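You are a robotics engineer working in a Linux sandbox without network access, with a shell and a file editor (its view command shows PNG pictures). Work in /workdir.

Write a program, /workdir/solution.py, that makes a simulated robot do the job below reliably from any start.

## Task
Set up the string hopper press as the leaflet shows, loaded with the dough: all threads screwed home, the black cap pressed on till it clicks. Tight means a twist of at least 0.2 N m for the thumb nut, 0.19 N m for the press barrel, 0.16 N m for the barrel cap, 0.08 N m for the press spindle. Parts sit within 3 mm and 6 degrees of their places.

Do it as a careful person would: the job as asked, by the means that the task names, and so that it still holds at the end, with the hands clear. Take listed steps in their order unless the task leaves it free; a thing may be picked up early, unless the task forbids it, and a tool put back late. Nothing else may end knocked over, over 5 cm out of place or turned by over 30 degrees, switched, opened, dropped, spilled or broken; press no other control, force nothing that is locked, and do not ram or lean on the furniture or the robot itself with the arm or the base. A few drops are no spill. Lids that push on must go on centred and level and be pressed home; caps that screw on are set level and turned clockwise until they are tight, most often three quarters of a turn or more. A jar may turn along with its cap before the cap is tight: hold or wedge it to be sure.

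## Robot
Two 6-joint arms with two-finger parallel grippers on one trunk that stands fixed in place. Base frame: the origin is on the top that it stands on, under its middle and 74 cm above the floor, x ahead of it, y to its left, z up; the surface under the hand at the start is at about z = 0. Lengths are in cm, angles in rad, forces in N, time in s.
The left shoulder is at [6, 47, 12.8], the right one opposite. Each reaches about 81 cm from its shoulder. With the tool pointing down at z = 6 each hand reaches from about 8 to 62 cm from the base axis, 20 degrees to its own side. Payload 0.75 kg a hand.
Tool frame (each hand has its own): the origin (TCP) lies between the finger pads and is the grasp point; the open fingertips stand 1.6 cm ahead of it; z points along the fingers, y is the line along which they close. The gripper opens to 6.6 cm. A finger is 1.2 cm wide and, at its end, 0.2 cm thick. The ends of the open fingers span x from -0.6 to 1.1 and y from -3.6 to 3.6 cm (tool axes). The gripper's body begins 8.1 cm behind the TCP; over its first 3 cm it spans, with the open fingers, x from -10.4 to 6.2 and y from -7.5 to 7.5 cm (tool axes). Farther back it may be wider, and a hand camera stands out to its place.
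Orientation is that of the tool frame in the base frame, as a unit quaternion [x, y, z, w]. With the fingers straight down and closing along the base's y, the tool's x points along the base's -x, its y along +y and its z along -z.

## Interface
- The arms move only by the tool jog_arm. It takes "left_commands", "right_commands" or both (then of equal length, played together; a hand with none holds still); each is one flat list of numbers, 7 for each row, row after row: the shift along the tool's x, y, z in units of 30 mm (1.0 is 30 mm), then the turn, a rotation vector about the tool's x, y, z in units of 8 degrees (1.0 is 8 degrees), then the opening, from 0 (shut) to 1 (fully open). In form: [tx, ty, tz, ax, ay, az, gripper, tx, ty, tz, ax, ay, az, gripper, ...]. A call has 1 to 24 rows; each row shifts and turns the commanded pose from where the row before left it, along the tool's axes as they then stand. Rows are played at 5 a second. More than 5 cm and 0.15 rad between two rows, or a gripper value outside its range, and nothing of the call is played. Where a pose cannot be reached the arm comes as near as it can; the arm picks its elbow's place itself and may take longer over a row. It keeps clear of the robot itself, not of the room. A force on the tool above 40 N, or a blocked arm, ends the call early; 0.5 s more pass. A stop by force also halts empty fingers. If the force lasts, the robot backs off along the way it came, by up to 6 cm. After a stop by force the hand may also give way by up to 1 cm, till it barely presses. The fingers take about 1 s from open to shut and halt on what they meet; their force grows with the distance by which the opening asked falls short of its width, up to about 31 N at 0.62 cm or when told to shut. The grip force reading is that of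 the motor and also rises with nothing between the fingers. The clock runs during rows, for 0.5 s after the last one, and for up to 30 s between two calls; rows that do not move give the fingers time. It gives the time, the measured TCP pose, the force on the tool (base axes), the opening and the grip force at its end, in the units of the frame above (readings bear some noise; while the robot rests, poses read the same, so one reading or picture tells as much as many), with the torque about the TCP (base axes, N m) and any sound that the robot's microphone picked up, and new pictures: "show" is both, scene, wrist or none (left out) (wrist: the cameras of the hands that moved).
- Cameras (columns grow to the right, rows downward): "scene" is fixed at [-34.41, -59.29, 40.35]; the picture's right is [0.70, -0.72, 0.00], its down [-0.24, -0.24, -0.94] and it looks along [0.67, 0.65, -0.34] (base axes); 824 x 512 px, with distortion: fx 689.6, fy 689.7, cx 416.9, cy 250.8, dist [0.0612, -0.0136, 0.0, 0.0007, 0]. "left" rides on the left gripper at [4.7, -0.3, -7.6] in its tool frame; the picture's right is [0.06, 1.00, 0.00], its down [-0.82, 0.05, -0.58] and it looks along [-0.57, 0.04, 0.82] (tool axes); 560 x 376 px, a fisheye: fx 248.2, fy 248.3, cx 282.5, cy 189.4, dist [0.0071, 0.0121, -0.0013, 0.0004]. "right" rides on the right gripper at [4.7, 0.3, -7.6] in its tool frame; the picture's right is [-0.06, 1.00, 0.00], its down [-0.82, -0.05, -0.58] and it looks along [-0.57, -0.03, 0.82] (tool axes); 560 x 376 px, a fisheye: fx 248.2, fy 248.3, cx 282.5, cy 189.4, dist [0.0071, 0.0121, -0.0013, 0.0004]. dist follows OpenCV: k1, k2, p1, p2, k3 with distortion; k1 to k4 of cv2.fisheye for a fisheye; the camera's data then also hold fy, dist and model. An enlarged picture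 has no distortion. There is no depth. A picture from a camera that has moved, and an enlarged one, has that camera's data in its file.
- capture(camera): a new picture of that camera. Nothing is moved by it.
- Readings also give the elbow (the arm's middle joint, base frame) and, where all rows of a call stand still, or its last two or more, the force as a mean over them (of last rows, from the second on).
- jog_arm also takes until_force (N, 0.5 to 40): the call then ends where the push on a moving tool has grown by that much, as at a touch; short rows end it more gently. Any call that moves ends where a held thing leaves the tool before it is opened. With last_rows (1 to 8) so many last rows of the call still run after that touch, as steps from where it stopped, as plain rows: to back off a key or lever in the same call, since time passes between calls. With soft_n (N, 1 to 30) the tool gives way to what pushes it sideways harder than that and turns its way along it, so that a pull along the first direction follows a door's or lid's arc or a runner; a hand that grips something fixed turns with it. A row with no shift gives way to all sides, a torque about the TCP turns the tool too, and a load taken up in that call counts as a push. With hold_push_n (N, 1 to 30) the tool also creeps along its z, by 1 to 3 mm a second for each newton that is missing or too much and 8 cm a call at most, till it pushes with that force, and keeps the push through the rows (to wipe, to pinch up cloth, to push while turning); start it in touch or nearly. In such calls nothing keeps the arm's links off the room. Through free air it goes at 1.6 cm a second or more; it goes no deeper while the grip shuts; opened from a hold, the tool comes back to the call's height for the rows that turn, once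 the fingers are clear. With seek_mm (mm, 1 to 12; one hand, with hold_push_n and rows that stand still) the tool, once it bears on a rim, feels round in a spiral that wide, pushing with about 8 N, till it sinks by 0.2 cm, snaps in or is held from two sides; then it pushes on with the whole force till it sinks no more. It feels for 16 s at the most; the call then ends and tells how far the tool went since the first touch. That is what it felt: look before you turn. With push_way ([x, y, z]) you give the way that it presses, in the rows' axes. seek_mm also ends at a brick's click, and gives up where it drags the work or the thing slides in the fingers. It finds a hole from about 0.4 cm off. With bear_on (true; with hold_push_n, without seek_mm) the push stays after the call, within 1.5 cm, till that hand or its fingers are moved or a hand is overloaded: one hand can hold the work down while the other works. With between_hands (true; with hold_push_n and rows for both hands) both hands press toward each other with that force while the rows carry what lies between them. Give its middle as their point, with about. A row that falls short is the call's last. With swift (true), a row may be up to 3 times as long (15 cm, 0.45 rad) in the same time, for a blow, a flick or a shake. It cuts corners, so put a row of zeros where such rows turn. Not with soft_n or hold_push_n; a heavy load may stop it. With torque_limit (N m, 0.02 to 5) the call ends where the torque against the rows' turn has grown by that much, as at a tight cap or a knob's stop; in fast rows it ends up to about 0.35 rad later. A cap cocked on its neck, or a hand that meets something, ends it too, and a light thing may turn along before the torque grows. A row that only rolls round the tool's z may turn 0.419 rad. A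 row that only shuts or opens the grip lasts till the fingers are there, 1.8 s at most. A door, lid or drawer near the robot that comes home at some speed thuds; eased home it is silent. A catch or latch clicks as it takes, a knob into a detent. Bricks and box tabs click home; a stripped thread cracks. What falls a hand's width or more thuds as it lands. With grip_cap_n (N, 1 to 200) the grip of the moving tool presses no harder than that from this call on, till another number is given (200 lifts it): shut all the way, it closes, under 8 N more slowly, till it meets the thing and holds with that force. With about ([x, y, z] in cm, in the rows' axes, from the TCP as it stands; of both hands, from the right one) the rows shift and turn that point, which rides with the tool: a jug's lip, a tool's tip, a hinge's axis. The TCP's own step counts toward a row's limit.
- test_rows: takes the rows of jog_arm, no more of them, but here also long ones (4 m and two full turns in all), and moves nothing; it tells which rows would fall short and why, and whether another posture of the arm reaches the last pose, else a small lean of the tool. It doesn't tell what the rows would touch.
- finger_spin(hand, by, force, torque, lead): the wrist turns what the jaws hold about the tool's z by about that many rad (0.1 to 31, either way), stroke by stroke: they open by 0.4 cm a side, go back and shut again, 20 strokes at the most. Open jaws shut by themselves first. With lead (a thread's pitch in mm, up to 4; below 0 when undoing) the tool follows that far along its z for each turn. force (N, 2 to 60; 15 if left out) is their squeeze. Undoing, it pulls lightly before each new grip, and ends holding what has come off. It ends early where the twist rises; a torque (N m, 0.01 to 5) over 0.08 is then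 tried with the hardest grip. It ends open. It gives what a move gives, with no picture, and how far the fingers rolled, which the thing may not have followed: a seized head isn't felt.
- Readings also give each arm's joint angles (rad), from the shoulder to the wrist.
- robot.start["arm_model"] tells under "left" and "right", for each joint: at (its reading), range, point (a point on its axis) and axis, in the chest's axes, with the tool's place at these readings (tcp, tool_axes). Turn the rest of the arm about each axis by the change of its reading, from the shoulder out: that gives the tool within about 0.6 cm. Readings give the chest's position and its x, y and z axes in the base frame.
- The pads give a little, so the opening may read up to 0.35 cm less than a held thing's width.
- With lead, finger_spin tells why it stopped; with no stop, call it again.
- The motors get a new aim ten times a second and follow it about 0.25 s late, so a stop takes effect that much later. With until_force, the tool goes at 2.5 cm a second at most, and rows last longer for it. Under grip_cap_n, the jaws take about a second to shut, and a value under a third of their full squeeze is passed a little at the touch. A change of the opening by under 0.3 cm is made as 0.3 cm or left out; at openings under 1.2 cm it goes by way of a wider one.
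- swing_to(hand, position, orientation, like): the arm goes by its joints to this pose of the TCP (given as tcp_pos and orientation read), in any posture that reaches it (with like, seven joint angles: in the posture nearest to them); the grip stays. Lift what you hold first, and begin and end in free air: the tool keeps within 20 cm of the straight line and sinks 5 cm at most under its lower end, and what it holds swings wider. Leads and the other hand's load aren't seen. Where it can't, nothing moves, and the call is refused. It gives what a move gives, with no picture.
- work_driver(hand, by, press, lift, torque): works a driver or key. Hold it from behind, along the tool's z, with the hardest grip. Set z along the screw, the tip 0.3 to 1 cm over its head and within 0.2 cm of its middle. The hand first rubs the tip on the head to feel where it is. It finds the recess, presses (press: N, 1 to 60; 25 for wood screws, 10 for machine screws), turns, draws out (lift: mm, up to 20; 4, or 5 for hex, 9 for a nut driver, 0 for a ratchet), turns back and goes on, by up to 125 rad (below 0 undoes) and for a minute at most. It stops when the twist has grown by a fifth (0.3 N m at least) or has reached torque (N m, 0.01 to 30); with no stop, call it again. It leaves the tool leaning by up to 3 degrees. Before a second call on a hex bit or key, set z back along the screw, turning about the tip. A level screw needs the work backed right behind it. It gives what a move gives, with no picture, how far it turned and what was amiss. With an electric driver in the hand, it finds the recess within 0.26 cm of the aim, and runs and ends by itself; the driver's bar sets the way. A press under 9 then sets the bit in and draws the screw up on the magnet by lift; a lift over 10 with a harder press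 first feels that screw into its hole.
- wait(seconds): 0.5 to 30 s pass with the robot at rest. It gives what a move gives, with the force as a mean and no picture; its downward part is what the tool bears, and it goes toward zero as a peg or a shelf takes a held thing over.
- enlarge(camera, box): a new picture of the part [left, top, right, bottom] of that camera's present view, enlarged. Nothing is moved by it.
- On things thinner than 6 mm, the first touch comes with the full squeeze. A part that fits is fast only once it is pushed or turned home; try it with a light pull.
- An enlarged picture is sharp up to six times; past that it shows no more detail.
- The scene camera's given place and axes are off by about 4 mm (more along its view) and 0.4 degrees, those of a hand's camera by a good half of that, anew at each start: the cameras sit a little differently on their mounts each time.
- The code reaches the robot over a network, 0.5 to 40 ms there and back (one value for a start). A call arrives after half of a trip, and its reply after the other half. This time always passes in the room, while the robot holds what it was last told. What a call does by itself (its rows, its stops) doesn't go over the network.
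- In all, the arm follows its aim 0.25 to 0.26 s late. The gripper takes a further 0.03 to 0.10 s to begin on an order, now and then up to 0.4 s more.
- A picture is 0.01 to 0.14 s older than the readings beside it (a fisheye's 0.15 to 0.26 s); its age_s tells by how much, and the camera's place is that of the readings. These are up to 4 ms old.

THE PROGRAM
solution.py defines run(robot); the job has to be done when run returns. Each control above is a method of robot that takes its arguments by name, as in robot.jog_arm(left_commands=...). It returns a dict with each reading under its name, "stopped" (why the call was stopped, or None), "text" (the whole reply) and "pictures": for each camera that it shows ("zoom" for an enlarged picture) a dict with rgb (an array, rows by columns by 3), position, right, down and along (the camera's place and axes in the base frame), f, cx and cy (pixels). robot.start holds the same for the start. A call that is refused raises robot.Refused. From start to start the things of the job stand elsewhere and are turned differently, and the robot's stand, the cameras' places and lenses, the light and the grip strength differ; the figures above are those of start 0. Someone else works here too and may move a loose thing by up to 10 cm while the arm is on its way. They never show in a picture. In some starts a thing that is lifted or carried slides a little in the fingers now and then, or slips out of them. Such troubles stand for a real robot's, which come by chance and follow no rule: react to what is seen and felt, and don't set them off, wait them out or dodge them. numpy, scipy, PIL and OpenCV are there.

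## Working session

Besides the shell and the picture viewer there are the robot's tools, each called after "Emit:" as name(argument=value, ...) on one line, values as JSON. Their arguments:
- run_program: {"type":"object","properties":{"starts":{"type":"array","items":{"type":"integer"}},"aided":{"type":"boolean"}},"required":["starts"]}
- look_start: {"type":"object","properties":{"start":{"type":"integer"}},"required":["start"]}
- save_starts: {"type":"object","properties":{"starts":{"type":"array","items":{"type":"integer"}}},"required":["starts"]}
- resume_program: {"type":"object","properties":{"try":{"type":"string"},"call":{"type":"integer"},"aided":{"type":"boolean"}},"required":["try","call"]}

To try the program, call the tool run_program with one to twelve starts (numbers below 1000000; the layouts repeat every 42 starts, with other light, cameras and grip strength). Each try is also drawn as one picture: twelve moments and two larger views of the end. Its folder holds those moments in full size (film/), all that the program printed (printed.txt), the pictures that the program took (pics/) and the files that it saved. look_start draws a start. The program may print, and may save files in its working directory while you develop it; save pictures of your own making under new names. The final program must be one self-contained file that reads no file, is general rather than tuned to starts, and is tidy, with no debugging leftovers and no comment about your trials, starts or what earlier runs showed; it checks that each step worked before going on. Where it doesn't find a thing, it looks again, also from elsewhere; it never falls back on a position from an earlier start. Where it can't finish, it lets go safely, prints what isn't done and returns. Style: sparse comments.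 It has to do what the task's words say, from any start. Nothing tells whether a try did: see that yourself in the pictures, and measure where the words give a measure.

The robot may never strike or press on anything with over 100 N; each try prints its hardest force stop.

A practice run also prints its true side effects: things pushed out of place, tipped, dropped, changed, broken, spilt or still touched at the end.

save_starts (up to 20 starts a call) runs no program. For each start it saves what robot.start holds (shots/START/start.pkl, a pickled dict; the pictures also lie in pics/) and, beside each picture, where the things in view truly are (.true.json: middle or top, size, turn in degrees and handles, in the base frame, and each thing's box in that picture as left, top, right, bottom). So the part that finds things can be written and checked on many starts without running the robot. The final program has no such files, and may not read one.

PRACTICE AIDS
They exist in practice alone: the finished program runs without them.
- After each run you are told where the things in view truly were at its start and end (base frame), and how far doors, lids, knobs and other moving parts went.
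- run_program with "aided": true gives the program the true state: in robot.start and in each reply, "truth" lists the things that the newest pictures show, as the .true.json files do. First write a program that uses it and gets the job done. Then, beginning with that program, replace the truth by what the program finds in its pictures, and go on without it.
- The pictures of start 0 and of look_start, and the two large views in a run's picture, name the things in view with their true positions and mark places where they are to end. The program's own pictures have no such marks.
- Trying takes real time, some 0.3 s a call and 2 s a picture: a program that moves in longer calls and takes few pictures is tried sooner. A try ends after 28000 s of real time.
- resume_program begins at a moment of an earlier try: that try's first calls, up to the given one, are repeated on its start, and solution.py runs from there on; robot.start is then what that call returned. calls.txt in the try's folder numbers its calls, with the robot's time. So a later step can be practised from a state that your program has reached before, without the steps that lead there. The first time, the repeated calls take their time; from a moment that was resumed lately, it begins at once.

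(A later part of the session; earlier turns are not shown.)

```bash
cd /workdir && cat src/f_room.py src/g_sight.py
```

```text
# ---------------------------------------------------------------- keeping clear

def finger_balls():
    balls, back = [], 0.12
    while back < 9:
        r = min(0.12 + 0.19 * back, 1.25)
        low, high = max(min(-0.6, -0.36 * back), -2.9) + 0.8 * r, min(1.0 + 0.32 * back, 3.4) - 0.8 * r
        for x in np.linspace(low, high, 2 + int((high - low) / max(0.35, 1.3 * r))):
            balls.append((x, r + min(0.1 * back, 0.7), 1.6 - back, r))
        back += max(0.3, 1.1 * r)
    return np.array(balls)


FINGER = finger_balls()
HAND_BALLS = np.array([(x, y, -10.0, 2.0) for x in (-1.2, 1.2) for y in (-6, -3, 0, 3, 6)]
                      + [(5.2, 0, -8.0, 1.4), (-5.0, 0, -13.5, 2.2), (0, 0, -13.5, 3.0), (0, 0, -17, 3.2), (0, 0, -20.5, 3.6)]
                      + [(x, y, z, 2.0) for x, z in ((-9.6, -11.8), (-7.6, -13)) for y in (-1, 1)])


def hand_balls(gap):
    fingers = FINGER + (0, gap / 2, 0, 0)
    return np.r_[fingers, fingers * (1, -1, 1, 1), HAND_BALLS]


def surface_balls(shape, spacing=0.8):
    """Points spread over a shape, as balls of no size."""
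    points = np.concatenate([shape.edges(shape.middle + 40 * unit(way), spacing)[0]
                             for way in ((1, 0.1, 0.5), (-1, 0.1, -0.5), (0.1, 1, -0.5), (0.1, -1, 0.5))])
    points = points[np.unique(np.round(points / spacing * 1.5), axis=0, return_index=True)[1]]
    return np.c_[points, np.zeros(len(points))]


BOARDS = [Block((20.5, y, 0), (50.5, y + 27, 0.9)) for y in (20.4, -34.6)]
BATTENS = [Block((42.7, y - 0.4, 0.9), (49.3, y + 0.4, 1.9)) for y in (32.5, 42.5)]
STAND = Block((43.1, -32.45, 0.9), (47.2, -28.35, 3.15))
FURNITURE = Shape(*BOARDS, *BATTENS, STAND, Block((-60, 67.9, 0), (90, 90, 99)), Block((72, -90, 0), (90, 90, 99)),
                  (Block((0, -22.3, 0), (12, 22.3, 29)), shift(53.8, 6.4) @ spin(35 * DEG, Y)))
POLE = Shape(Lathe([(0, 0), (5.6, 0), (5.6, 5), (4.2, 5), (4.2, 11), (0, 11)]),
             (Lathe([(0, 0), (2.6, 0), (2.6, 70), (0, 70)]), shift(z=9) @ spin(-15 * DEG, Y)))
ARM_FOOT = Shape(Lathe([(0, 0), (7.3, 0), (7.3, 8.3), (6.2, 9), (6.2, 15), (0, 17)]), Block((-20, -5, 0), (0, 5, 6)),
                 *[(Block((-10.3, -4.3, 0), (10.3, 4.3, 1.05)), spin(k * np.pi / 4)) for k in range(4)])


class Thing:
    """A part: loose at `pose`, in a hand at `in_hand`, or on the base at `seat`."""

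    def __init__(self, name, kind, pose=None):
        self.name, self.kind, self.pose, self.shape = name, kind, pose, SHAPES[kind]
        self.in_hand = self.seat = None
        self.last, self.searches, self.turns, self.tight = np.array([30.0, 0, 0]), 0, 0.0, False

    def proof(self):
        """The score that a fit must reach; less once a search has borne the place out."""
        return max(0.4 - 0.08 * self.searches, 0.22)

    def lose(self, place=None):
        self.last = place if place is not None else self.last if self.pose is None else self.middle()
        self.pose = self.seat = None

    def solid(self):
        return self.shape.placed(self.pose)

    def middle(self):
        return carry(self.pose, self.shape.middle)


class Room:
    """All that the arms must keep clear of."""

    def __init__(self, arms):
        self.arms, self.things, self.anchor, self.base = arms, {}, shift(-5, -10), None
        self.unseen = [Block((0, -60, 0), (58, 60, 10))]
        self.trunk = POLE + Shape(*[piece for arm in arms
                                    for piece in ARM_FOOT.placed(frame(p=arm.shoulder * (1, 1, 0))).pieces])

    def set_base(self, pose):
        self.base = pose
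        for thing in self.things.values():
            if thing.seat is not None:
                thing.pose = pose @ thing.seat

    def assembly(self, skip=()):
        """The parts that sit on the base, and their shape together with the base's own fittings."""
        seated = [thing for thing in self.things.values() if thing.seat is not None and thing not in skip]
        return seated, Shape(*BASE.pieces, *[piece for thing in seated for piece in thing.shape.placed(thing.seat).pieces])

    def loose(self, skip=()):
        pieces = [piece for thing in self.things.values() if thing not in skip and thing.pose is not None
                  for piece in thing.solid().pieces]
        if self.base is not None and "base" not in skip:
            pieces += (BASE + PLATE_SOLID).placed(self.base).pieces
        return pieces

    def solids(self, skip=()):
        return Shape(*self.trunk.pieces, *FURNITURE.placed(self.anchor).pieces, *self.loose(skip), *self.unseen)

    def link_balls(self, arm, q):
        _, elbow, wrist = arm.bare(arm.true_joints(q))
        balls = [(arm.shoulder + s * (elbow - arm.shoulder), 5.0) for s in (0.5, 0.67, 0.84, 1)]
        balls += [(elbow + s * (wrist - elbow), 3.8) for s in (0.17, 0.34, 0.5, 0.67, 0.84)]
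        return np.stack([np.c_[centre, np.full(len(q), r)] for centre, r in balls], 1)

    def clearance(self, arm, q, balls, solids, most=2.5, links=True):
        """How far the hand (and the arm) stays from everything, for each set of joints."""
        q = np.atleast_2d(q)
        M = arm.tool(q)
        placed = np.einsum("nij,bj->nbi", M[:, :3, :3], balls[:, :3]) + M[:, None, :3, 3]
        placed = np.concatenate([placed, np.broadcast_to(balls[:, 3:], placed.shape[:2] + (1,))], 2)
        if links:
            placed = np.concatenate([placed, self.link_balls(arm, q)], 1)
        flat = placed.reshape(-1, 4)
        room = np.minimum(solids.distance(flat[:, :3], flat[:, 3] + most), flat[:, 2]) - flat[:, 3]
        room = room.reshape(len(q), -1).min(1)
        if links:
            upper = unit(arm.bare(q)[1] - arm.shoulder)[:, None]
            own = placed[:, np.flatnonzero(balls[:, 3] > 1.2)]
            room = np.minimum(room, (norm(cross(own[..., :3] - arm.shoulder, upper), axis=2) - own[..., 3] - 4.0
                                     + 99 * (((own[..., :3] - arm.shoulder) * upper).sum(2) < 0)).min(1))
        for other in self.arms:
            if other is not arm and links:
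                M = other.tool()
                theirs = np.r_[self.link_balls(other, other.q[None])[0],
                               [(*carry(M, (x, 0, z)), r) for x, z, r in ((0, -3, 6), (-2, -11, 10), (0, -19, 4))]]
                big = placed[:, placed[0, :, 3] > 1.2][:, :, None]
                room = np.minimum(room, (norm(big[..., :3] - theirs[:, :3], axis=3) - big[..., 3] - theirs[:, 3]).min((1, 2)))
        return room

    def body(self, arm, gap=None):
        balls = hand_balls(arm.gap if gap is None else gap)
        if arm.load:
            own = surface_balls(arm.load.shape)
            balls = np.r_[balls, np.c_[carry(arm.load.in_hand, own[:, :3]), own[:, 3]]]
        return balls

    def route(self, arm, goal, margin):
        """Joint waypoints to a goal that keep a margin from everything."""
        balls, solids = self.body(arm), self.solids()
        ends = np.array([arm.q, goal])
        tight = np.minimum(self.clearance(arm, ends, balls, solids), margin) - 0.15

        def span(a, b):
            return norm((a - b) * LEVERS, axis=-1)

        def free(a, b):
            q = np.linspace(a, b, 2 + int(span(a, b) / 1.5))
            need = np.minimum(margin, np.minimum(*[t + 0.055 * margin ** 2 * span(q, end) for t, end in zip(tight, ends)]))
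            return all((self.clearance(arm, q[k::3], balls, solids) >= need[k::3]).all() for k in range(min(3, len(q))))

        def raised(q):
            M = arm.tool(q)
            lifts = [moved(M, height * way) for height in (3, 6, 10, 15, 21) for way in (Z, -M[:3, 2])]
            solved, reached = arm.solve(lifts)
            bent = [q - np.array([0, a, b, 0, c, 0]) for a, b, c in
                    ((0.12, 0, 0), (0.3, 0, 0), (0.5, 0, 0), (0.3, -0.3, 0), (0.5, -0.4, 0), (0, 0.3, -0.3), (0, 0.6, -0.6))]
            return [q] + [w for w in [*solved[reached], *bent] if (w > LOWEST).all() and (w < HIGHEST).all()]

        if free(arm.q, goal):
            return [goal]
        outs, ins, known = raised(arm.q), raised(goal), {}
        middle = np.array([0, 0.05, 1.35, 0, 1.74, 0]) + (arm.q + goal) / 2 * (1, 0, 0, 0, 0, 1)
        ways = [[a, b] for a in outs for b in ins] + [[a, middle, b] for a in outs for b in ins]
        for way in sorted(ways, key=lambda w: sum(map(span, [arm.q] + w, w + [goal]))):
            legs = list(zip([arm.q] + way, way + [goal]))
            for a, b in [legs[0], legs[-1]] + legs[1:-1]:
                key = a.tobytes() + b.tobytes()
                if key not in known:
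                    known[key] = free(a, b)
                if not known[key]:
                    break
            else:
                return way + [goal]
        return None

    def travel(self, arm, goal, speed=3.0):
        arm.sync()
        path = goal is not None and (self.route(arm, goal, 1.5) or self.route(arm, goal, 0.7))
        if not path:
            raise Trouble("no free way for the arm")
        arm.follow(path, speed)

    def withdraw(self, arm):
        """Backs straight out of a tight place: up with a load, else along the fingers."""
        way = Z if arm.load else -arm.tool()[:3, 2]
        poses = np.array([moved(arm.tool(), way * distance) for distance in range(11)])
        q, reached = arm.solve(poses)
        space = np.where(reached, np.minimum(self.clearance(arm, q, self.body(arm), self.solids()), 1.5), -9)
        if space.argmax() > 0:
            arm.line(poses[space.argmax()], 0.7)

    def make_way(self, worker):
        """Parks the other arms, high over their own sides."""
        for arm in self.arms:
            q = arm.solve(frame(downward(np.pi), (40, arm.side * 40, 27)))[0]
            if arm is not worker and abs(arm.q - q).max() > 0.1:
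                self.travel(arm, q)


def strain(q):
    """A cost that grows toward the limits of the joints and for a stretched or folded arm."""
    room = np.minimum(q - LOWEST, HIGHEST - q)
    return (np.maximum(1 - room / (0.2, 0.2, 0.55, 0.5, 0.25, 0.25), 0) ** 2).sum(-1) * 3 + 0.3 * q[..., 3] ** 2


def downward(roll, lean=0.0, toward=0.0):
    """Tool axes: the camera on the side `roll`, the fingers leaning out toward `toward`."""
    return turn(cross(heading(toward), Z) * lean) @ np.array([heading(roll), cross(-Z, heading(roll)), -Z]).T


def vantage(room, arm, target, at=(1.0, 0, 9.0), leans=(0, 20, 40), liking=None, margin=2.0):
    """Joints that bring a point to the place `at` of the tool frame."""
    out = np.arctan2(*(target - arm.shoulder)[1::-1])
    axes = np.array([downward(roll, lean * DEG, toward) for roll in np.arange(16) * np.pi / 8 for lean in leans
                     for toward in (out + np.arange(8) * np.pi / 4 if lean else [0])])
    M = np.array([frame(R, target - R @ at) for R in axes])
    q, reached = arm.solve(M)
    cost = strain(q) + 2 * np.arccos(np.clip(-axes[:, 2, 2], -1, 1)) + norm((q - arm.q) * LEVERS, axis=1) / 60
    cost = cost + (liking(M) if liking else 0)
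    order = [k for k in np.argsort(cost) if reached[k]]
    balls, solids = room.body(arm), room.solids()
    for first in range(0, len(order), 16):
        some = q[order[first:first + 16]]
        clear = room.clearance(arm, some, balls, solids, margin + 0.1) >= margin
        if clear.any():
            return some[clear.argmax()]
    return None


# ---------------------------------------------------------------- looking at things

def around(point, radius):
    return point + radius * np.r_[np.eye(3), -np.eye(3)]


def tilt(pose):
    return angle_between(pose[:3, 2], Z)


def righted(pose, about=(0, 0, 0)):
    """The same pose with its axis straight up."""
    R = swing(pose[:3, 2], Z) @ pose[:3, :3]
    return frame(R, carry(pose, about) - R @ about)


def turned(pose, vector, about):
    pivot = frame(p=carry(pose, about))
    return pivot @ frame(turn(vector)) @ inverse(pivot) @ pose


def unspun(pose, like):
    """The turn about its own axis that makes a pose most like another."""
    R = pose[:3, :3].T @ like[:3, :3]
    return spin(np.arctan2(R[1, 0] - R[0, 1], R[0, 0] + R[1, 1]))


def spins(kind, pose):
    """The pose in all turns about its axis that look different."""
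    period = 2 * np.pi / FOLDS.get(kind, 1)
    return [pose @ spin(wrap(a, period)) for a in (np.arange(0, period, 0.2) if kind in FOLDS and kind != "bridge" else [0])]


class Eyes:
    def __init__(self, room):
        self.room, self.sightings, self.base_lost = room, Sightings(room.arms), False

    def cover(self, skip=()):
        """Whatever may hide something else from view."""
        pieces = self.room.loose(skip)
        for arm in self.room.arms:
            if arm.load and arm.load not in skip:
                pieces += arm.load.shape.placed(arm.tool() @ arm.load.in_hand).pieces
        return Shape(*pieces) if pieces else None

    def close_up(self, arm, shape, pose, margin=1.2):
        return arm.picture(around(carry(pose, shape.middle), max(4.0, 0.9 * shape.radius + margin)))

    def station(self, arm, place=0.5, skip=()):
        """Finds the base, with all that sits on it, in a new wide picture."""
        room, view = self.room, arm.picture()
        seated, shape = room.assembly(skip)
        level = righted(room.base)
        level[2, 3] = 0
        fit = match([view], shape, [level], (place, place, 0.3), (0.01, 0.01, 0.02 + 0.03 * place), self.cover(["base"] + seated))
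        note("station", arm, fit, room.base)
        self.base_lost = fit.score < 0.35 or fit.count < 40
        if self.base_lost:
            raise Trouble("the base is not where it was")
        room.set_base(fit.pose)

    def loose_thing(self, arm, thing):
        """Measures a thing from where the hand is."""
        view, others = self.close_up(arm, thing.shape, thing.pose), self.cover([thing])
        fit = match([view], thing.shape, [thing.pose], 0.6, (0.05, 0.05, 0.1), others)
        if tilt(fit.pose) < 4 * DEG:
            level = righted(fit.pose, thing.shape.middle)
            fit = refine([view], thing.shape, level, belief(level, 0.6, (0.005, 0.005, 0.1)), 3.0, others)
        note(thing.name, arm, fit, thing.pose, view, thing.shape)
        if fit.score < thing.proof():
            raise Trouble(f"the {thing.name} is not where it was")
        thing.pose = fit.pose

    def closely(self, view, shape, point, others, twist=0.006):
        """Fits a shape given in the base's axes near one of its points; the fit's pose is that of the base."""
        pivot = frame(p=point)
        shape, guess = shape.placed(inverse(pivot)), self.room.base @ pivot
        fit = match([view], shape, [guess], (0.15, 0.15, 0.08), (0.003, 0.003, twist), others)
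        note("mate", view.arm, fit, guess, view, shape, others)
        fit.pose = fit.pose @ inverse(pivot)
        return fit

    def mate(self, arm, thing, mouth, radius):
        """Measures closely what a part is to go onto; returns where the base would be by that."""
        view = arm.picture(around(carry(self.room.base, mouth), radius))
        fit = self.closely(view, thing.shape.placed(thing.seat) if thing else BASE, mouth, self.cover([thing or "base"]),
                           0.1 if thing and thing.kind == "spindle" else 0.006)
        if fit.score < 0.25:
            raise Trouble("the place for the part is not seen")
        return fit.pose

    def seat_of(self, arm, thing):
        """Measures how a part sits on the base, against all else in the same close-up; None if it is not there."""
        room = self.room
        self.station(arm, skip=[thing])
        view, (seated, rest) = self.close_up(arm, thing.shape, thing.pose, 1.8), room.assembly([thing])
        fit = self.closely(view, rest, carry(thing.seat, thing.shape.middle), self.cover(["base"] + seated))
        if fit.score > 0.3 and fit.count > 60:
            room.set_base(fit.pose)
        others = self.cover([thing])
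        fit = match([view], thing.shape, spins(thing.kind, thing.pose), 0.3, (0.04, 0.04, 0.12), others)
        note("seat " + thing.name, arm, fit, thing.pose, view, thing.shape, others)
        return inverse(room.base) @ fit.pose if fit.score > 0.25 else None

    def in_fingers(self, arm):
        """Fits of the load as it was held, and as it may have slid or swung since; their poses are in the tool's axes."""
        thing, tool = arm.load, arm.tool()
        shape, pivot = thing.shape, frame(p=carry(inverse(thing.in_hand), (0.3, 0, 1.0)))
        if thing.kind == "dough":
            way = unit(thing.in_hand[1, :3] * (1, 1, 0))
            shape = Shape(Squashed(shape.pieces[0][0], way, min(arm.gap / 3.3, 1)), colour="white")
        shape, guess = shape.placed(inverse(pivot)), tool @ thing.in_hand @ pivot
        view = self.close_up(arm, shape, guess)
        swung = [turned(guess, tool[:3, 1] * a * DEG, (0, 0, 0)) for a in (0, 8, -8, 17, -17, 28, -28, 40, -40, 55, -55)]
        fits = [match([view], shape, [guess], (0.15, 0.06, 0.12), (0.02, 0.04, 0.08), axes=tool[:3, :3]),
                match([view], shape, swung, (0.4, 0.12, 0.4), (0.05, 0.12, 0.12), axes=tool[:3, :3])]
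        for fit in fits:
            note("held " + thing.name, arm, fit, guess, view, shape)
            fit.pose = inverse(tool) @ fit.pose @ inverse(pivot)
        return fits

    def held_thing(self, arm):
        """Measures how the load sits between the fingers."""
        steady, swung = self.in_fingers(arm)
        fit = swung if swung.score > steady.score + 0.06 else steady
        if fit.score < 0.25:
            raise Trouble(f"the {arm.load.name} is not seen in the hand")
        arm.load.in_hand = fit.pose

    def check_hold(self, arm):
        fit = max(self.in_fingers(arm), key=lambda fit: fit.score)
        slip = difference(fit.pose, arm.load.in_hand)
        if fit.score > 0.3 and (norm(slip[:2]) > 0.25 or abs(slip[2]) > 0.45 or norm(slip[3:5]) > 5 * DEG):
            raise Trouble(f"the {arm.load.name} has slid in the fingers")

    def outlook(self, arm, pose, points):
        """A free pose near this one from which the camera sees most of these points."""
        room = self.room
        lens = arm.masked(arm.lens, arm.q, arm.gap)
        held = arm.load.shape.placed(inverse(arm.mount) @ arm.load.in_hand) if arm.load else None
        flat = unit(cross(pose[:3, 1], Z))
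        flat, across = flat * np.sign(flat @ pose[:3, 0]), cross(Z, flat)
        shifts = np.array([up * Z - back * flat + side * across for up in (0, 2, 4) for back in (0, 2, 3.5, 5, 6.5)
                           for side in (0, -3, 3, -6, 6)])
        poses = np.array([moved(pose, by) for by in shifts])
        q, reached = arm.solve(poses)
        worth = []
        for M in poses:
            local = carry(inverse(M @ arm.mount), points)
            seen = lens.shows(lens.pixels(local), 8)
            worth.append((seen & (held.first_hit(np.zeros(3), local) > 1) if held else seen).mean())
        order = [k for k in np.argsort(0.04 * norm(shifts, axis=1) + 0.03 * strain(q) - worth) if reached[k]]
        balls, solids = room.body(arm), room.solids()
        for k in order:
            if room.clearance(arm, q[k], balls, solids)[0] > 0.7:
                return q[k]
        raise Trouble("no free place to look from")
```

```bash
cd /workdir && cat src/g_spot.py
```

```text
# ---------------------------------------------------------------- finding things

Patch = namedtuple("Patch", "wide pixels place colours whole")
WORK_AREA = Block((-3, -54, -9), (62, 65, 9))


def find_boards(views):
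    """Where the two pale boards lie, to which the rest of the furniture belongs."""
    grid = np.mgrid[0:68:0.4, -60:68:0.4, 0.8:1].transpose(1, 2, 3, 0)[:, :, 0]
    slopes = np.zeros(grid.shape[:2] + (2,))
    for view in views:
        light, seen = view.sample(view.light(1.0)[1], grid)
        light[~seen | (norm(grid - view.pose[:3, 3], axis=2) > 2.5 * view.pose[2, 3])] = np.nan
        slopes += np.nan_to_num(np.clip(np.dstack(np.gradient(light)), -0.25, 0.25))
    slopes = cv2.GaussianBlur(slopes, (0, 0), 1.0)
    shifts, best = np.mgrid[-35:25, -45:35].reshape(2, -1).T, (-np.inf, None)
    rims = [np.linspace(square(1), np.roll(square(1), -1, 0), 21, axis=1) * (b.high - b.low)[:2] / 2
            + (b.high + b.low)[:2] / 2 for b in BOARDS]
    points, inward = np.concatenate(rims).reshape(-1, 2), np.tile(np.repeat([(0, -1), (1, 0), (0, 1), (-1, 0)], 21, 0), (2, 1))
    for yaw in np.arange(-8, 8.1, 1) * DEG:
        R = about_z(yaw)[:2, :2]
        cells = np.round((points @ R.T - grid[0, 0, :2]) / 0.4).astype(int) + shifts[:, None]
        cells = np.clip(cells, 0, np.array(grid.shape[:2]) - 1)
        score = (slopes[cells[..., 0], cells[..., 1]] * (inward @ R.T)).sum((1, 2)) * (1 - abs(yaw))
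        if score.max() > best[0]:
            best = score.max(), shift(*shifts[score.argmax()] * 0.4) @ spin(yaw)
    anchor, boards = best[1], Shape(*BOARDS, colour="white")
    return refine(views, boards, anchor, belief(anchor, (1, 1, 0.01), (1e-4, 1e-4, 0.03)), 6.0, finest=1.5).pose


def floor_height(room, points):
    """The height of the wood under some points, and which wood it is: table, board or base."""
    flat = np.reshape(points, (-1, 3)) * (1, 1, 0) + 0.45 * Z
    local = carry(inverse(room.anchor), flat)
    wood = 1 * np.any([board.distance(local) < 0 for board in BOARDS], 0)
    wood[PLATE_SOLID.distance(carry(inverse(room.base), flat)) < 0] = 2
    return np.array([0, 0.9, PLATE])[wood], wood


def strangeness(room, view, known):
    """How far each pixel's hue is from that of the woods round it; zero where nothing is sought."""
    r, g, b = view.light(0.8)
    hue, pixels = cv2.merge([r - g, g - b]), np.indices(r.shape)[::-1].reshape(2, -1).T
    ground, eye = view.ground(pixels, 0.9), view.pose[:3, 3]
    sought = (view.free.ravel() > 0) & (norm(ground - eye, axis=1) < 2.0 * eye[2]) & view.shows(pixels, 0)
    view.inner = cv2.erode(np.uint8(sought.reshape(r.shape)), np.ones((9, 9), np.uint8)) > 0
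    sought &= WORK_AREA.distance(carry(inverse(room.anchor), ground)) < 0
    sought[sought] = known.first_hit(eye, ground[sought] - eye) > 1.1
    sought = cv2.erode(sought.reshape(r.shape).astype(np.uint8), np.ones((5, 5), np.uint8)) > 0
    wood, far = floor_height(room, ground)[1].reshape(r.shape), np.full(r.shape, 9.0)
    for k in range(3):
        own = sought & (wood == k)
        if own.sum() > 300:
            woody = own & (hue[..., 0] > 0.06) & (hue[..., 0] < 0.65) & (hue[..., 1] < 0.8)
            usual = np.median(hue[woody if woody.any() else own], 0)
            for _ in range(3):
                weight = np.float32(own * np.exp(-(norm(hue - usual, axis=2) / 0.1) ** 2))[..., None]
                total = cv2.blur(cv2.blur(np.dstack([hue * weight, weight]), (41, 41)), (41, 41))
                usual = (total[..., :2] + 0.01 * usual) / (total[..., 2:] + 0.01)
            near = cv2.dilate(np.uint8(wood == k), np.ones((25, 25), np.uint8)) > 0
            far = np.where(near, np.minimum(far, norm(hue - usual, axis=2) / (0.3 + norm(usual, axis=2))), far)
    return np.where(sought & (far < 9), far, 0)


def patches(room, view, known):
    """Patches of a wide view that are neither wood nor anything known."""
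    strange, (r, g, b), found = strangeness(room, view, known), view.light(0.8), []
    brush = cv2.getStructuringElement(cv2.MORPH_ELLIPSE, (int(0.3 * view.f[0] / view.pose[2, 3]) * 2 + 1,) * 2)
    mask = cv2.morphologyEx(np.uint8(strange > 0.2), cv2.MORPH_OPEN, np.ones((2, 2), np.uint8))
    view.strange = cv2.morphologyEx(cv2.morphologyEx(mask, cv2.MORPH_CLOSE, brush), cv2.MORPH_OPEN, brush)
    count, labels = cv2.connectedComponents(cv2.morphologyEx(view.strange, cv2.MORPH_CLOSE, brush))
    for k in range(1, count):
        own = labels == k
        pixels = np.argwhere(own)[:, ::-1]
        place = view.ground(pixels.mean(0), 2.0)
        area = len(pixels) * (norm(place - view.pose[:3, 3]) / view.f[0]) ** 2
        if area > 1.2 and (strange[own] > 0.27).mean() * area > 0.6:
            warm, yellow = (r - g)[own], (g - b)[own]
            shares = {"brass": (yellow > 0.5) & (warm < 0.6), "red": warm > 0.6, "plain": (warm < 0.25) & (yellow < 0.25)}
            found.append(Patch(view, pixels, place, {name: share.mean() * area for name, share in shares.items()},
                               view.inner[own].all()))
    return found


# each kind's hue and the least area of it (square cm), its tilts at rest on level ground, and its other likely tilts
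Look = namedtuple("Look", "hue least resting leaning step")
LOOKS = {
    **{name: Look("brass", 0.5, [0], [14, 28], 18) for name in NESTS},
    "steel disc": Look("plain", 2, [0, 180], [12, 24, 36], 15), "saucer": Look("plain", 8, [0, 180], [8, 16], 10),
    "bridge": Look("brass", 8, [0], [0], 6), "nut": Look("brass", 0.3, [0, 90, 180], [15, 32, 50, 70, 110, 160], 18),
    "dough": Look("plain", 2, [0, 90], [15, 45, 60, 75], 15), "barrel": Look("brass", 8, [0, 93.6, 180], [12, 72, 84, 104], 12),
    "piston": Look("brass", 0.3, [0, 90, 129], [14, 28, 42], 15), "cap": Look("brass", 0.8, [0, 90, 134, 180], [12, 24], 15),
    "spindle": Look("brass", 0.8, [80.5], [60, 70, 92, 104], 9), "wheel": Look("red", 4, [0, 180], [14], 15),
    "black cap": Look("plain", 0.5, [0, 90, 180], [18, 35, 55, 72, 110], 20),
}
OUTLINES = {kind: surface_balls(shape, 0.5)[:, :3] for kind, shape in SHAPES.items()}


def attitudes(kind, tilts):
    step = LOOKS[kind].step
    turns = np.arange(0, 360 / FOLDS[kind], min(step, 15)) if kind in FOLDS and kind != "spindle" else [0]
    return [turn(heading(a) * t * DEG) @ about_z(b * DEG) for t in tilts for b in turns
            for a in np.linspace(0, 2 * np.pi, max(1, int(360 / step * np.sin(t * DEG))), endpoint=False)]


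def oddness(room, kind, pose):
    """How unlikely it is that a part lies like this."""
    slant = min(tilt(pose), np.pi - tilt(pose)) / DEG if kind == "dough" else tilt(pose) / DEG
    middle = carry(pose, SHAPES[kind].middle)
    ledge = np.ptp(floor_height(room, middle + 1.2 * (carry(pose, OUTLINES[kind]) - middle))[0]) > 0
    leaning = abs(np.subtract(LOOKS[kind].resting, slant)).min() > 3
    return leaning * (0.02 if ledge else 0.12) + 0.15 * (slant > 115 or slant > 60 and kind in ("piston", "cap"))


def worth(fit):
    return (fit.score - 0.1) * (min(fit.count, 400) / 200) ** 0.3


def at_scale(view, point, scale):
    """The view made smaller, to no less than `scale` pixels a cm at a point."""
    return view.reduced(max(1, int(view.f[0] / norm(point - view.pose[:3, 3]) / scale)))


def proposals(views, kind, place, reach, accept=lambda R: True):
    """Fits of a kind of part in all its likely attitudes; `place` gives its middle for each of them."""
    shape, look, found = SHAPES[kind], LOOKS[kind], []
    for tilts, give in ((look.resting, 0.01), (look.leaning, 0.15)):
        guesses = [frame(R, place(R) - R @ shape.middle) for R in attitudes(kind, tilts) if accept(R)]
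        for view in views if guesses else []:
            middle = carry(guesses[0], shape.middle)
            small = at_scale(view, middle, max(34 / shape.radius, 6))
            pixels = reach * small.f[0] / norm(middle - view.pose[:3, 3])
            for start, guess in search(small, shape, guesses, pixels, None, 2, 3, 4.0):
                found.append(refine([at_scale(v, middle, 20) for v in views], shape, start.pose,
                                    belief(guess, (3, 3, 0.4), (give, give, 0.15), np.eye(3)), 4.0, None, guess, 4.0))
    return found


def covered(patch, shape, pose):
    """The share of a shape's image that is not wood, and the pixels of the patch that this image covers."""
    wide = patch.wide
    corners = wide.project(carry(pose, shape.corners))
    grid = np.stack(np.meshgrid(*np.linspace(corners.min(0), corners.max(0), 28).T), -1).reshape(-1, 2)
    grid = grid[wide.shows(grid)].round().astype(int)
    rays = wide.rays_out(np.r_[grid, patch.pixels[::len(patch.pixels) // 300 + 1]]) @ pose[:3, :3]
    hit = np.isfinite(shape.first_hit(carry(inverse(pose), wide.pose[:3, 3]), rays))
    inside = grid[hit[:len(grid)]]
    return wide.strange[inside[:, 1], inside[:, 0]].sum() / (len(inside) + 1), hit[len(grid):]


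def candidates(room, patch, view, kinds):
    """The few parts and poses that look most like one patch."""
    floor, middle, found = floor_height(room, patch.place)[0][0], patch.pixels.mean(0), []
    spread = norm(patch.wide.ground(patch.pixels, 2.0) - patch.place, axis=1).max()
    for kind in kinds:
        shape, own = SHAPES[kind], []
        if patch.colours[LOOKS[kind].hue] >= LOOKS[kind].least:
            place = lambda R: patch.wide.ground(middle, floor + 0.1 - ((OUTLINES[kind] - shape.middle) @ R[2]).min())
            for fit in proposals([view], kind, place, max(1.2, spread - 0.5 * shape.radius)):
                filled, claim = covered(patch, shape, fit.pose)
                own.append((worth(fit) + 0.5 * (filled + claim.mean()) - oddness(room, kind, fit.pose), kind, fit.pose))
        found += sorted(own, key=lambda c: -c[0])[:2]
    return sorted(found, key=lambda c: -c[0])[:6]


def identify(room, looks, kinds):
    """Weighs each candidate against all close-ups of its place; returns the kinds and poses that explain them best."""
    weighed = []
    for value, kind, pose in [c for look in looks for c in candidates(room, *look, sorted(set(kinds)))]:
        shape, values, claims, poses = SHAPES[kind], [], {}, []
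        middle = carry(pose, shape.middle)
        for k, (patch, view) in enumerate(looks if value > 0.7 else []):
            if norm(patch.place - middle) < 9 and view.shows(view.project(middle)) and covered(patch, shape, pose)[1].any():
                fit = refine([at_scale(view, middle, 20)], shape, pose, belief(pose, 0.25, 0.02), 7.0, spacing=4.0)
                filled, claims[k] = covered(patch, shape, fit.pose)
                values.append(worth(fit) + 0.5 * (filled + claims[k].mean()))
                poses.append(difference(fit.pose, pose))
        if values:
            value = (np.mean(values) + np.median(values)) / 2 - 0.08 / len(values) - oddness(room, kind, pose)
            weighed.append((value, kind, stepped(pose, np.mean(poses, 0)), claims))
    wanted, taken, found = list(kinds), {}, []
    for value, kind, pose, claims in sorted(weighed, key=lambda c: -c[0]):
        shared = np.mean([(claim & taken.get(k, False)).sum() / (claim.sum() + 1) for k, claim in claims.items()])
        if kind in wanted and value > 0.95 and shared < 0.4:
            wanted.remove(kind)
            taken.update({k: claim | taken.get(k, False) for k, claim in claims.items()})
            found.append((kind, pose, value))
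    return found


class Finder:
    STATIONS = [(17, 22), (37, 33), (22, -19), (39, -27), (36, 3), (14, 33), (30, -38), (30, 46), (46, -10), (15, -5)]

    def __init__(self, room, eyes):
        self.room, self.eyes = room, eyes

    def rolled(self, arm, q, rolls):
        """Goes to the same place with the wrist rolled to each angle in turn, where there is room."""
        room = self.room
        for roll in rolls:
            joints = np.r_[q[:5], roll]
            if room.clearance(arm, joints, room.body(arm), room.solids())[0] > 1.2:
                room.travel(arm, joints)
                arm.rest()
                yield roll

    def over(self, point, height):
        """The nearer free arm that can look down on a point, and its joints."""
        for arm in sorted(self.room.arms, key=lambda arm: norm(arm.shoulder - point)):
            if not arm.load:
                self.room.make_way(arm)
                arm.grip(WIDEST)
                q = vantage(self.room, arm, point, (0, 0, height), (0, 15, 30, 45))
                if q is not None:
                    return arm, q
        return None, None

    def find_base(self, near, yaws):
        """Looks round over a place, and over others beside it, for the base with all that sits on it."""
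        shape, steps, views = self.room.assembly()[1], np.linspace(-12, 12, 6), []
        guesses = [shift(near[0] + x, near[1] + y) @ spin(yaw) for x in steps for y in steps for yaw in yaws]
        for offset in ((0, 0), (-7, 5), (6, -5)):
            arm, q = self.over(np.r_[np.add(near[:2], offset), 0], max(24, shape.high[2] + 6))
            fits = []
            for _ in self.rolled(arm, q, np.array([2.1, 0, -2.1]) * np.sign(arm.q[5])) if arm else []:
                views.append(arm.picture())
                fits.append(match(views[-1:], shape, guesses, 1.4, 0.1, keep=10))
                note("base", arm, fits[-1], guesses[0])
                if fits[-1].score > 0.6 and fits[-1].count > 200:
                    break
            best = max(fits, key=Fit.merit, default=Fit(None))
            if best.score > 0.4:
                self.room.set_base(best.pose)
                self.eyes.base_lost = False
                return views
        raise Trouble("the base is nowhere to be seen")

    def scan(self, place, height, looks):
        """Looks round from over a place and takes a close-up of each patch that is not known."""
        room, first = self.room, len(looks)
        arm, q = self.over(np.r_[place[:2], 0], height)
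        known = Shape(*room.trunk.pieces, *Shape(*FURNITURE.pieces[5:]).placed(room.anchor).pieces,
                      *[piece for piece in room.loose() if piece[0] is not PLATE_SOLID.pieces[0][0]])
        for _ in self.rolled(arm, q, np.array([2.1, 0, -2.1]) * np.sign(arm.q[5])) if arm else []:
            wide = arm.picture()
            for patch in patches(room, wide, known):
                near = [k for k, (old, _) in enumerate(looks) if norm(old.place - patch.place) < 3]
                poor = [k for k in near if not looks[k][0].whole]
                fresh = not near or patch.whole and len(near) - len(poor) < 3 and all(k in poor for k in near if k >= first)
                if fresh and norm(patch.place - wide.pose[:3, 3]) < 1.55 * wide.pose[2, 3]:
                    rim = wide.ground(cv2.convexHull(np.int32(patch.pixels))[:, 0], 2.0)
                    looks.append((patch, arm.picture(rim, 14)))

    def name(self, looks, things):
        whole = [look for look in looks if look[0].whole
                 or not any(other.whole and norm(other.place - look[0].place) < 4 for other, _ in looks)]
        found = identify(self.room, whole, [thing.kind for thing in things])
        note("found", self.room.arms[0], found, whole)
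        for kind, pose, _ in found:
            next(thing for thing in things if thing.kind == kind and thing.pose is None).pose = pose
        return [look[0].place for look in whole
                if all(norm(carry(pose, SHAPES[kind].middle) - look[0].place) > SHAPES[kind].radius * 0.5 for kind, pose, _ in found)]

    def lost(self):
        return [thing for thing in self.room.things.values()
                if thing.pose is None and all(arm.load is not thing for arm in self.room.arms)]

    def survey(self):
        """Finds all loose parts anew; where one is missing, looks again from elsewhere."""
        for thing in self.room.things.values():
            if thing.seat is None:
                thing.lose()
        stations = carry(self.room.anchor, np.c_[self.STATIONS, np.zeros(len(self.STATIONS))])
        for places, height in ((stations[:4], 26), (stations[4:7], 22), (stations[7:], 24)):
            looks = []
            for place in places if self.lost() else []:
                self.scan(place, height, looks)
            odd, looks = self.name(looks, self.lost()), []
            for k, place in enumerate(odd if self.lost() else []):
                if all(norm(place - other) > 12 for other in odd[:k]):
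                    self.scan(place, 18, looks)
            self.name(looks, self.lost())
        self.room.make_way(None)

    def look_for(self, thing):
        """Searches round the place where a part last was, and then everywhere."""
        thing.lose()
        for offsets, height in (([(-5, -3), (6, 4)], 20), ([(8, -9), (-6, 10)], 26)):
            looks = []
            for offset in offsets:
                self.scan(thing.last[:2] + offset, height, looks)
            self.name(looks, [thing])
            if thing.pose is not None:
                return self.room.make_way(None)
        self.survey()
        if thing.pose is None:
            raise Trouble(f"the {thing.name} is nowhere to be seen")

    def study(self, thing):
        """Measures from two sides how a part lies."""
        middle, axis = thing.middle(), thing.pose[:3, 2]
        arm, q = self.over(middle, 4 + 1.3 * thing.shape.radius)
        rolls = [q[5], wrap(q[5] + np.pi) * 0.93] if arm else []
        views = [self.eyes.close_up(arm, thing.shape, thing.pose, 1.5) for _ in self.rolled(arm, q, rolls)]
        fits = proposals(views, thing.kind, lambda R: middle, 1.2, lambda R: abs(R[:, 2] @ axis) > 0.6)
        if fits:
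            fit = max(fits, key=lambda fit: worth(fit) - oddness(self.room, thing.kind, fit.pose))
            note("study " + thing.name, arm, fit, thing.pose, at_scale(views[0], middle, 20), thing.shape)
            if fit.score < thing.proof():
                raise Trouble(f"the {thing.name} is not where it was")
            thing.pose = fit.pose
        self.room.make_way(None)

    def locate(self, thing):
        """Makes sure of how a part lies, searching for it where it has gone."""
        if thing.pose is not None:
            try:
                return self.study(thing)
            except Trouble:
                thing.searches += 1
        self.look_for(thing)
        self.study(thing)
```

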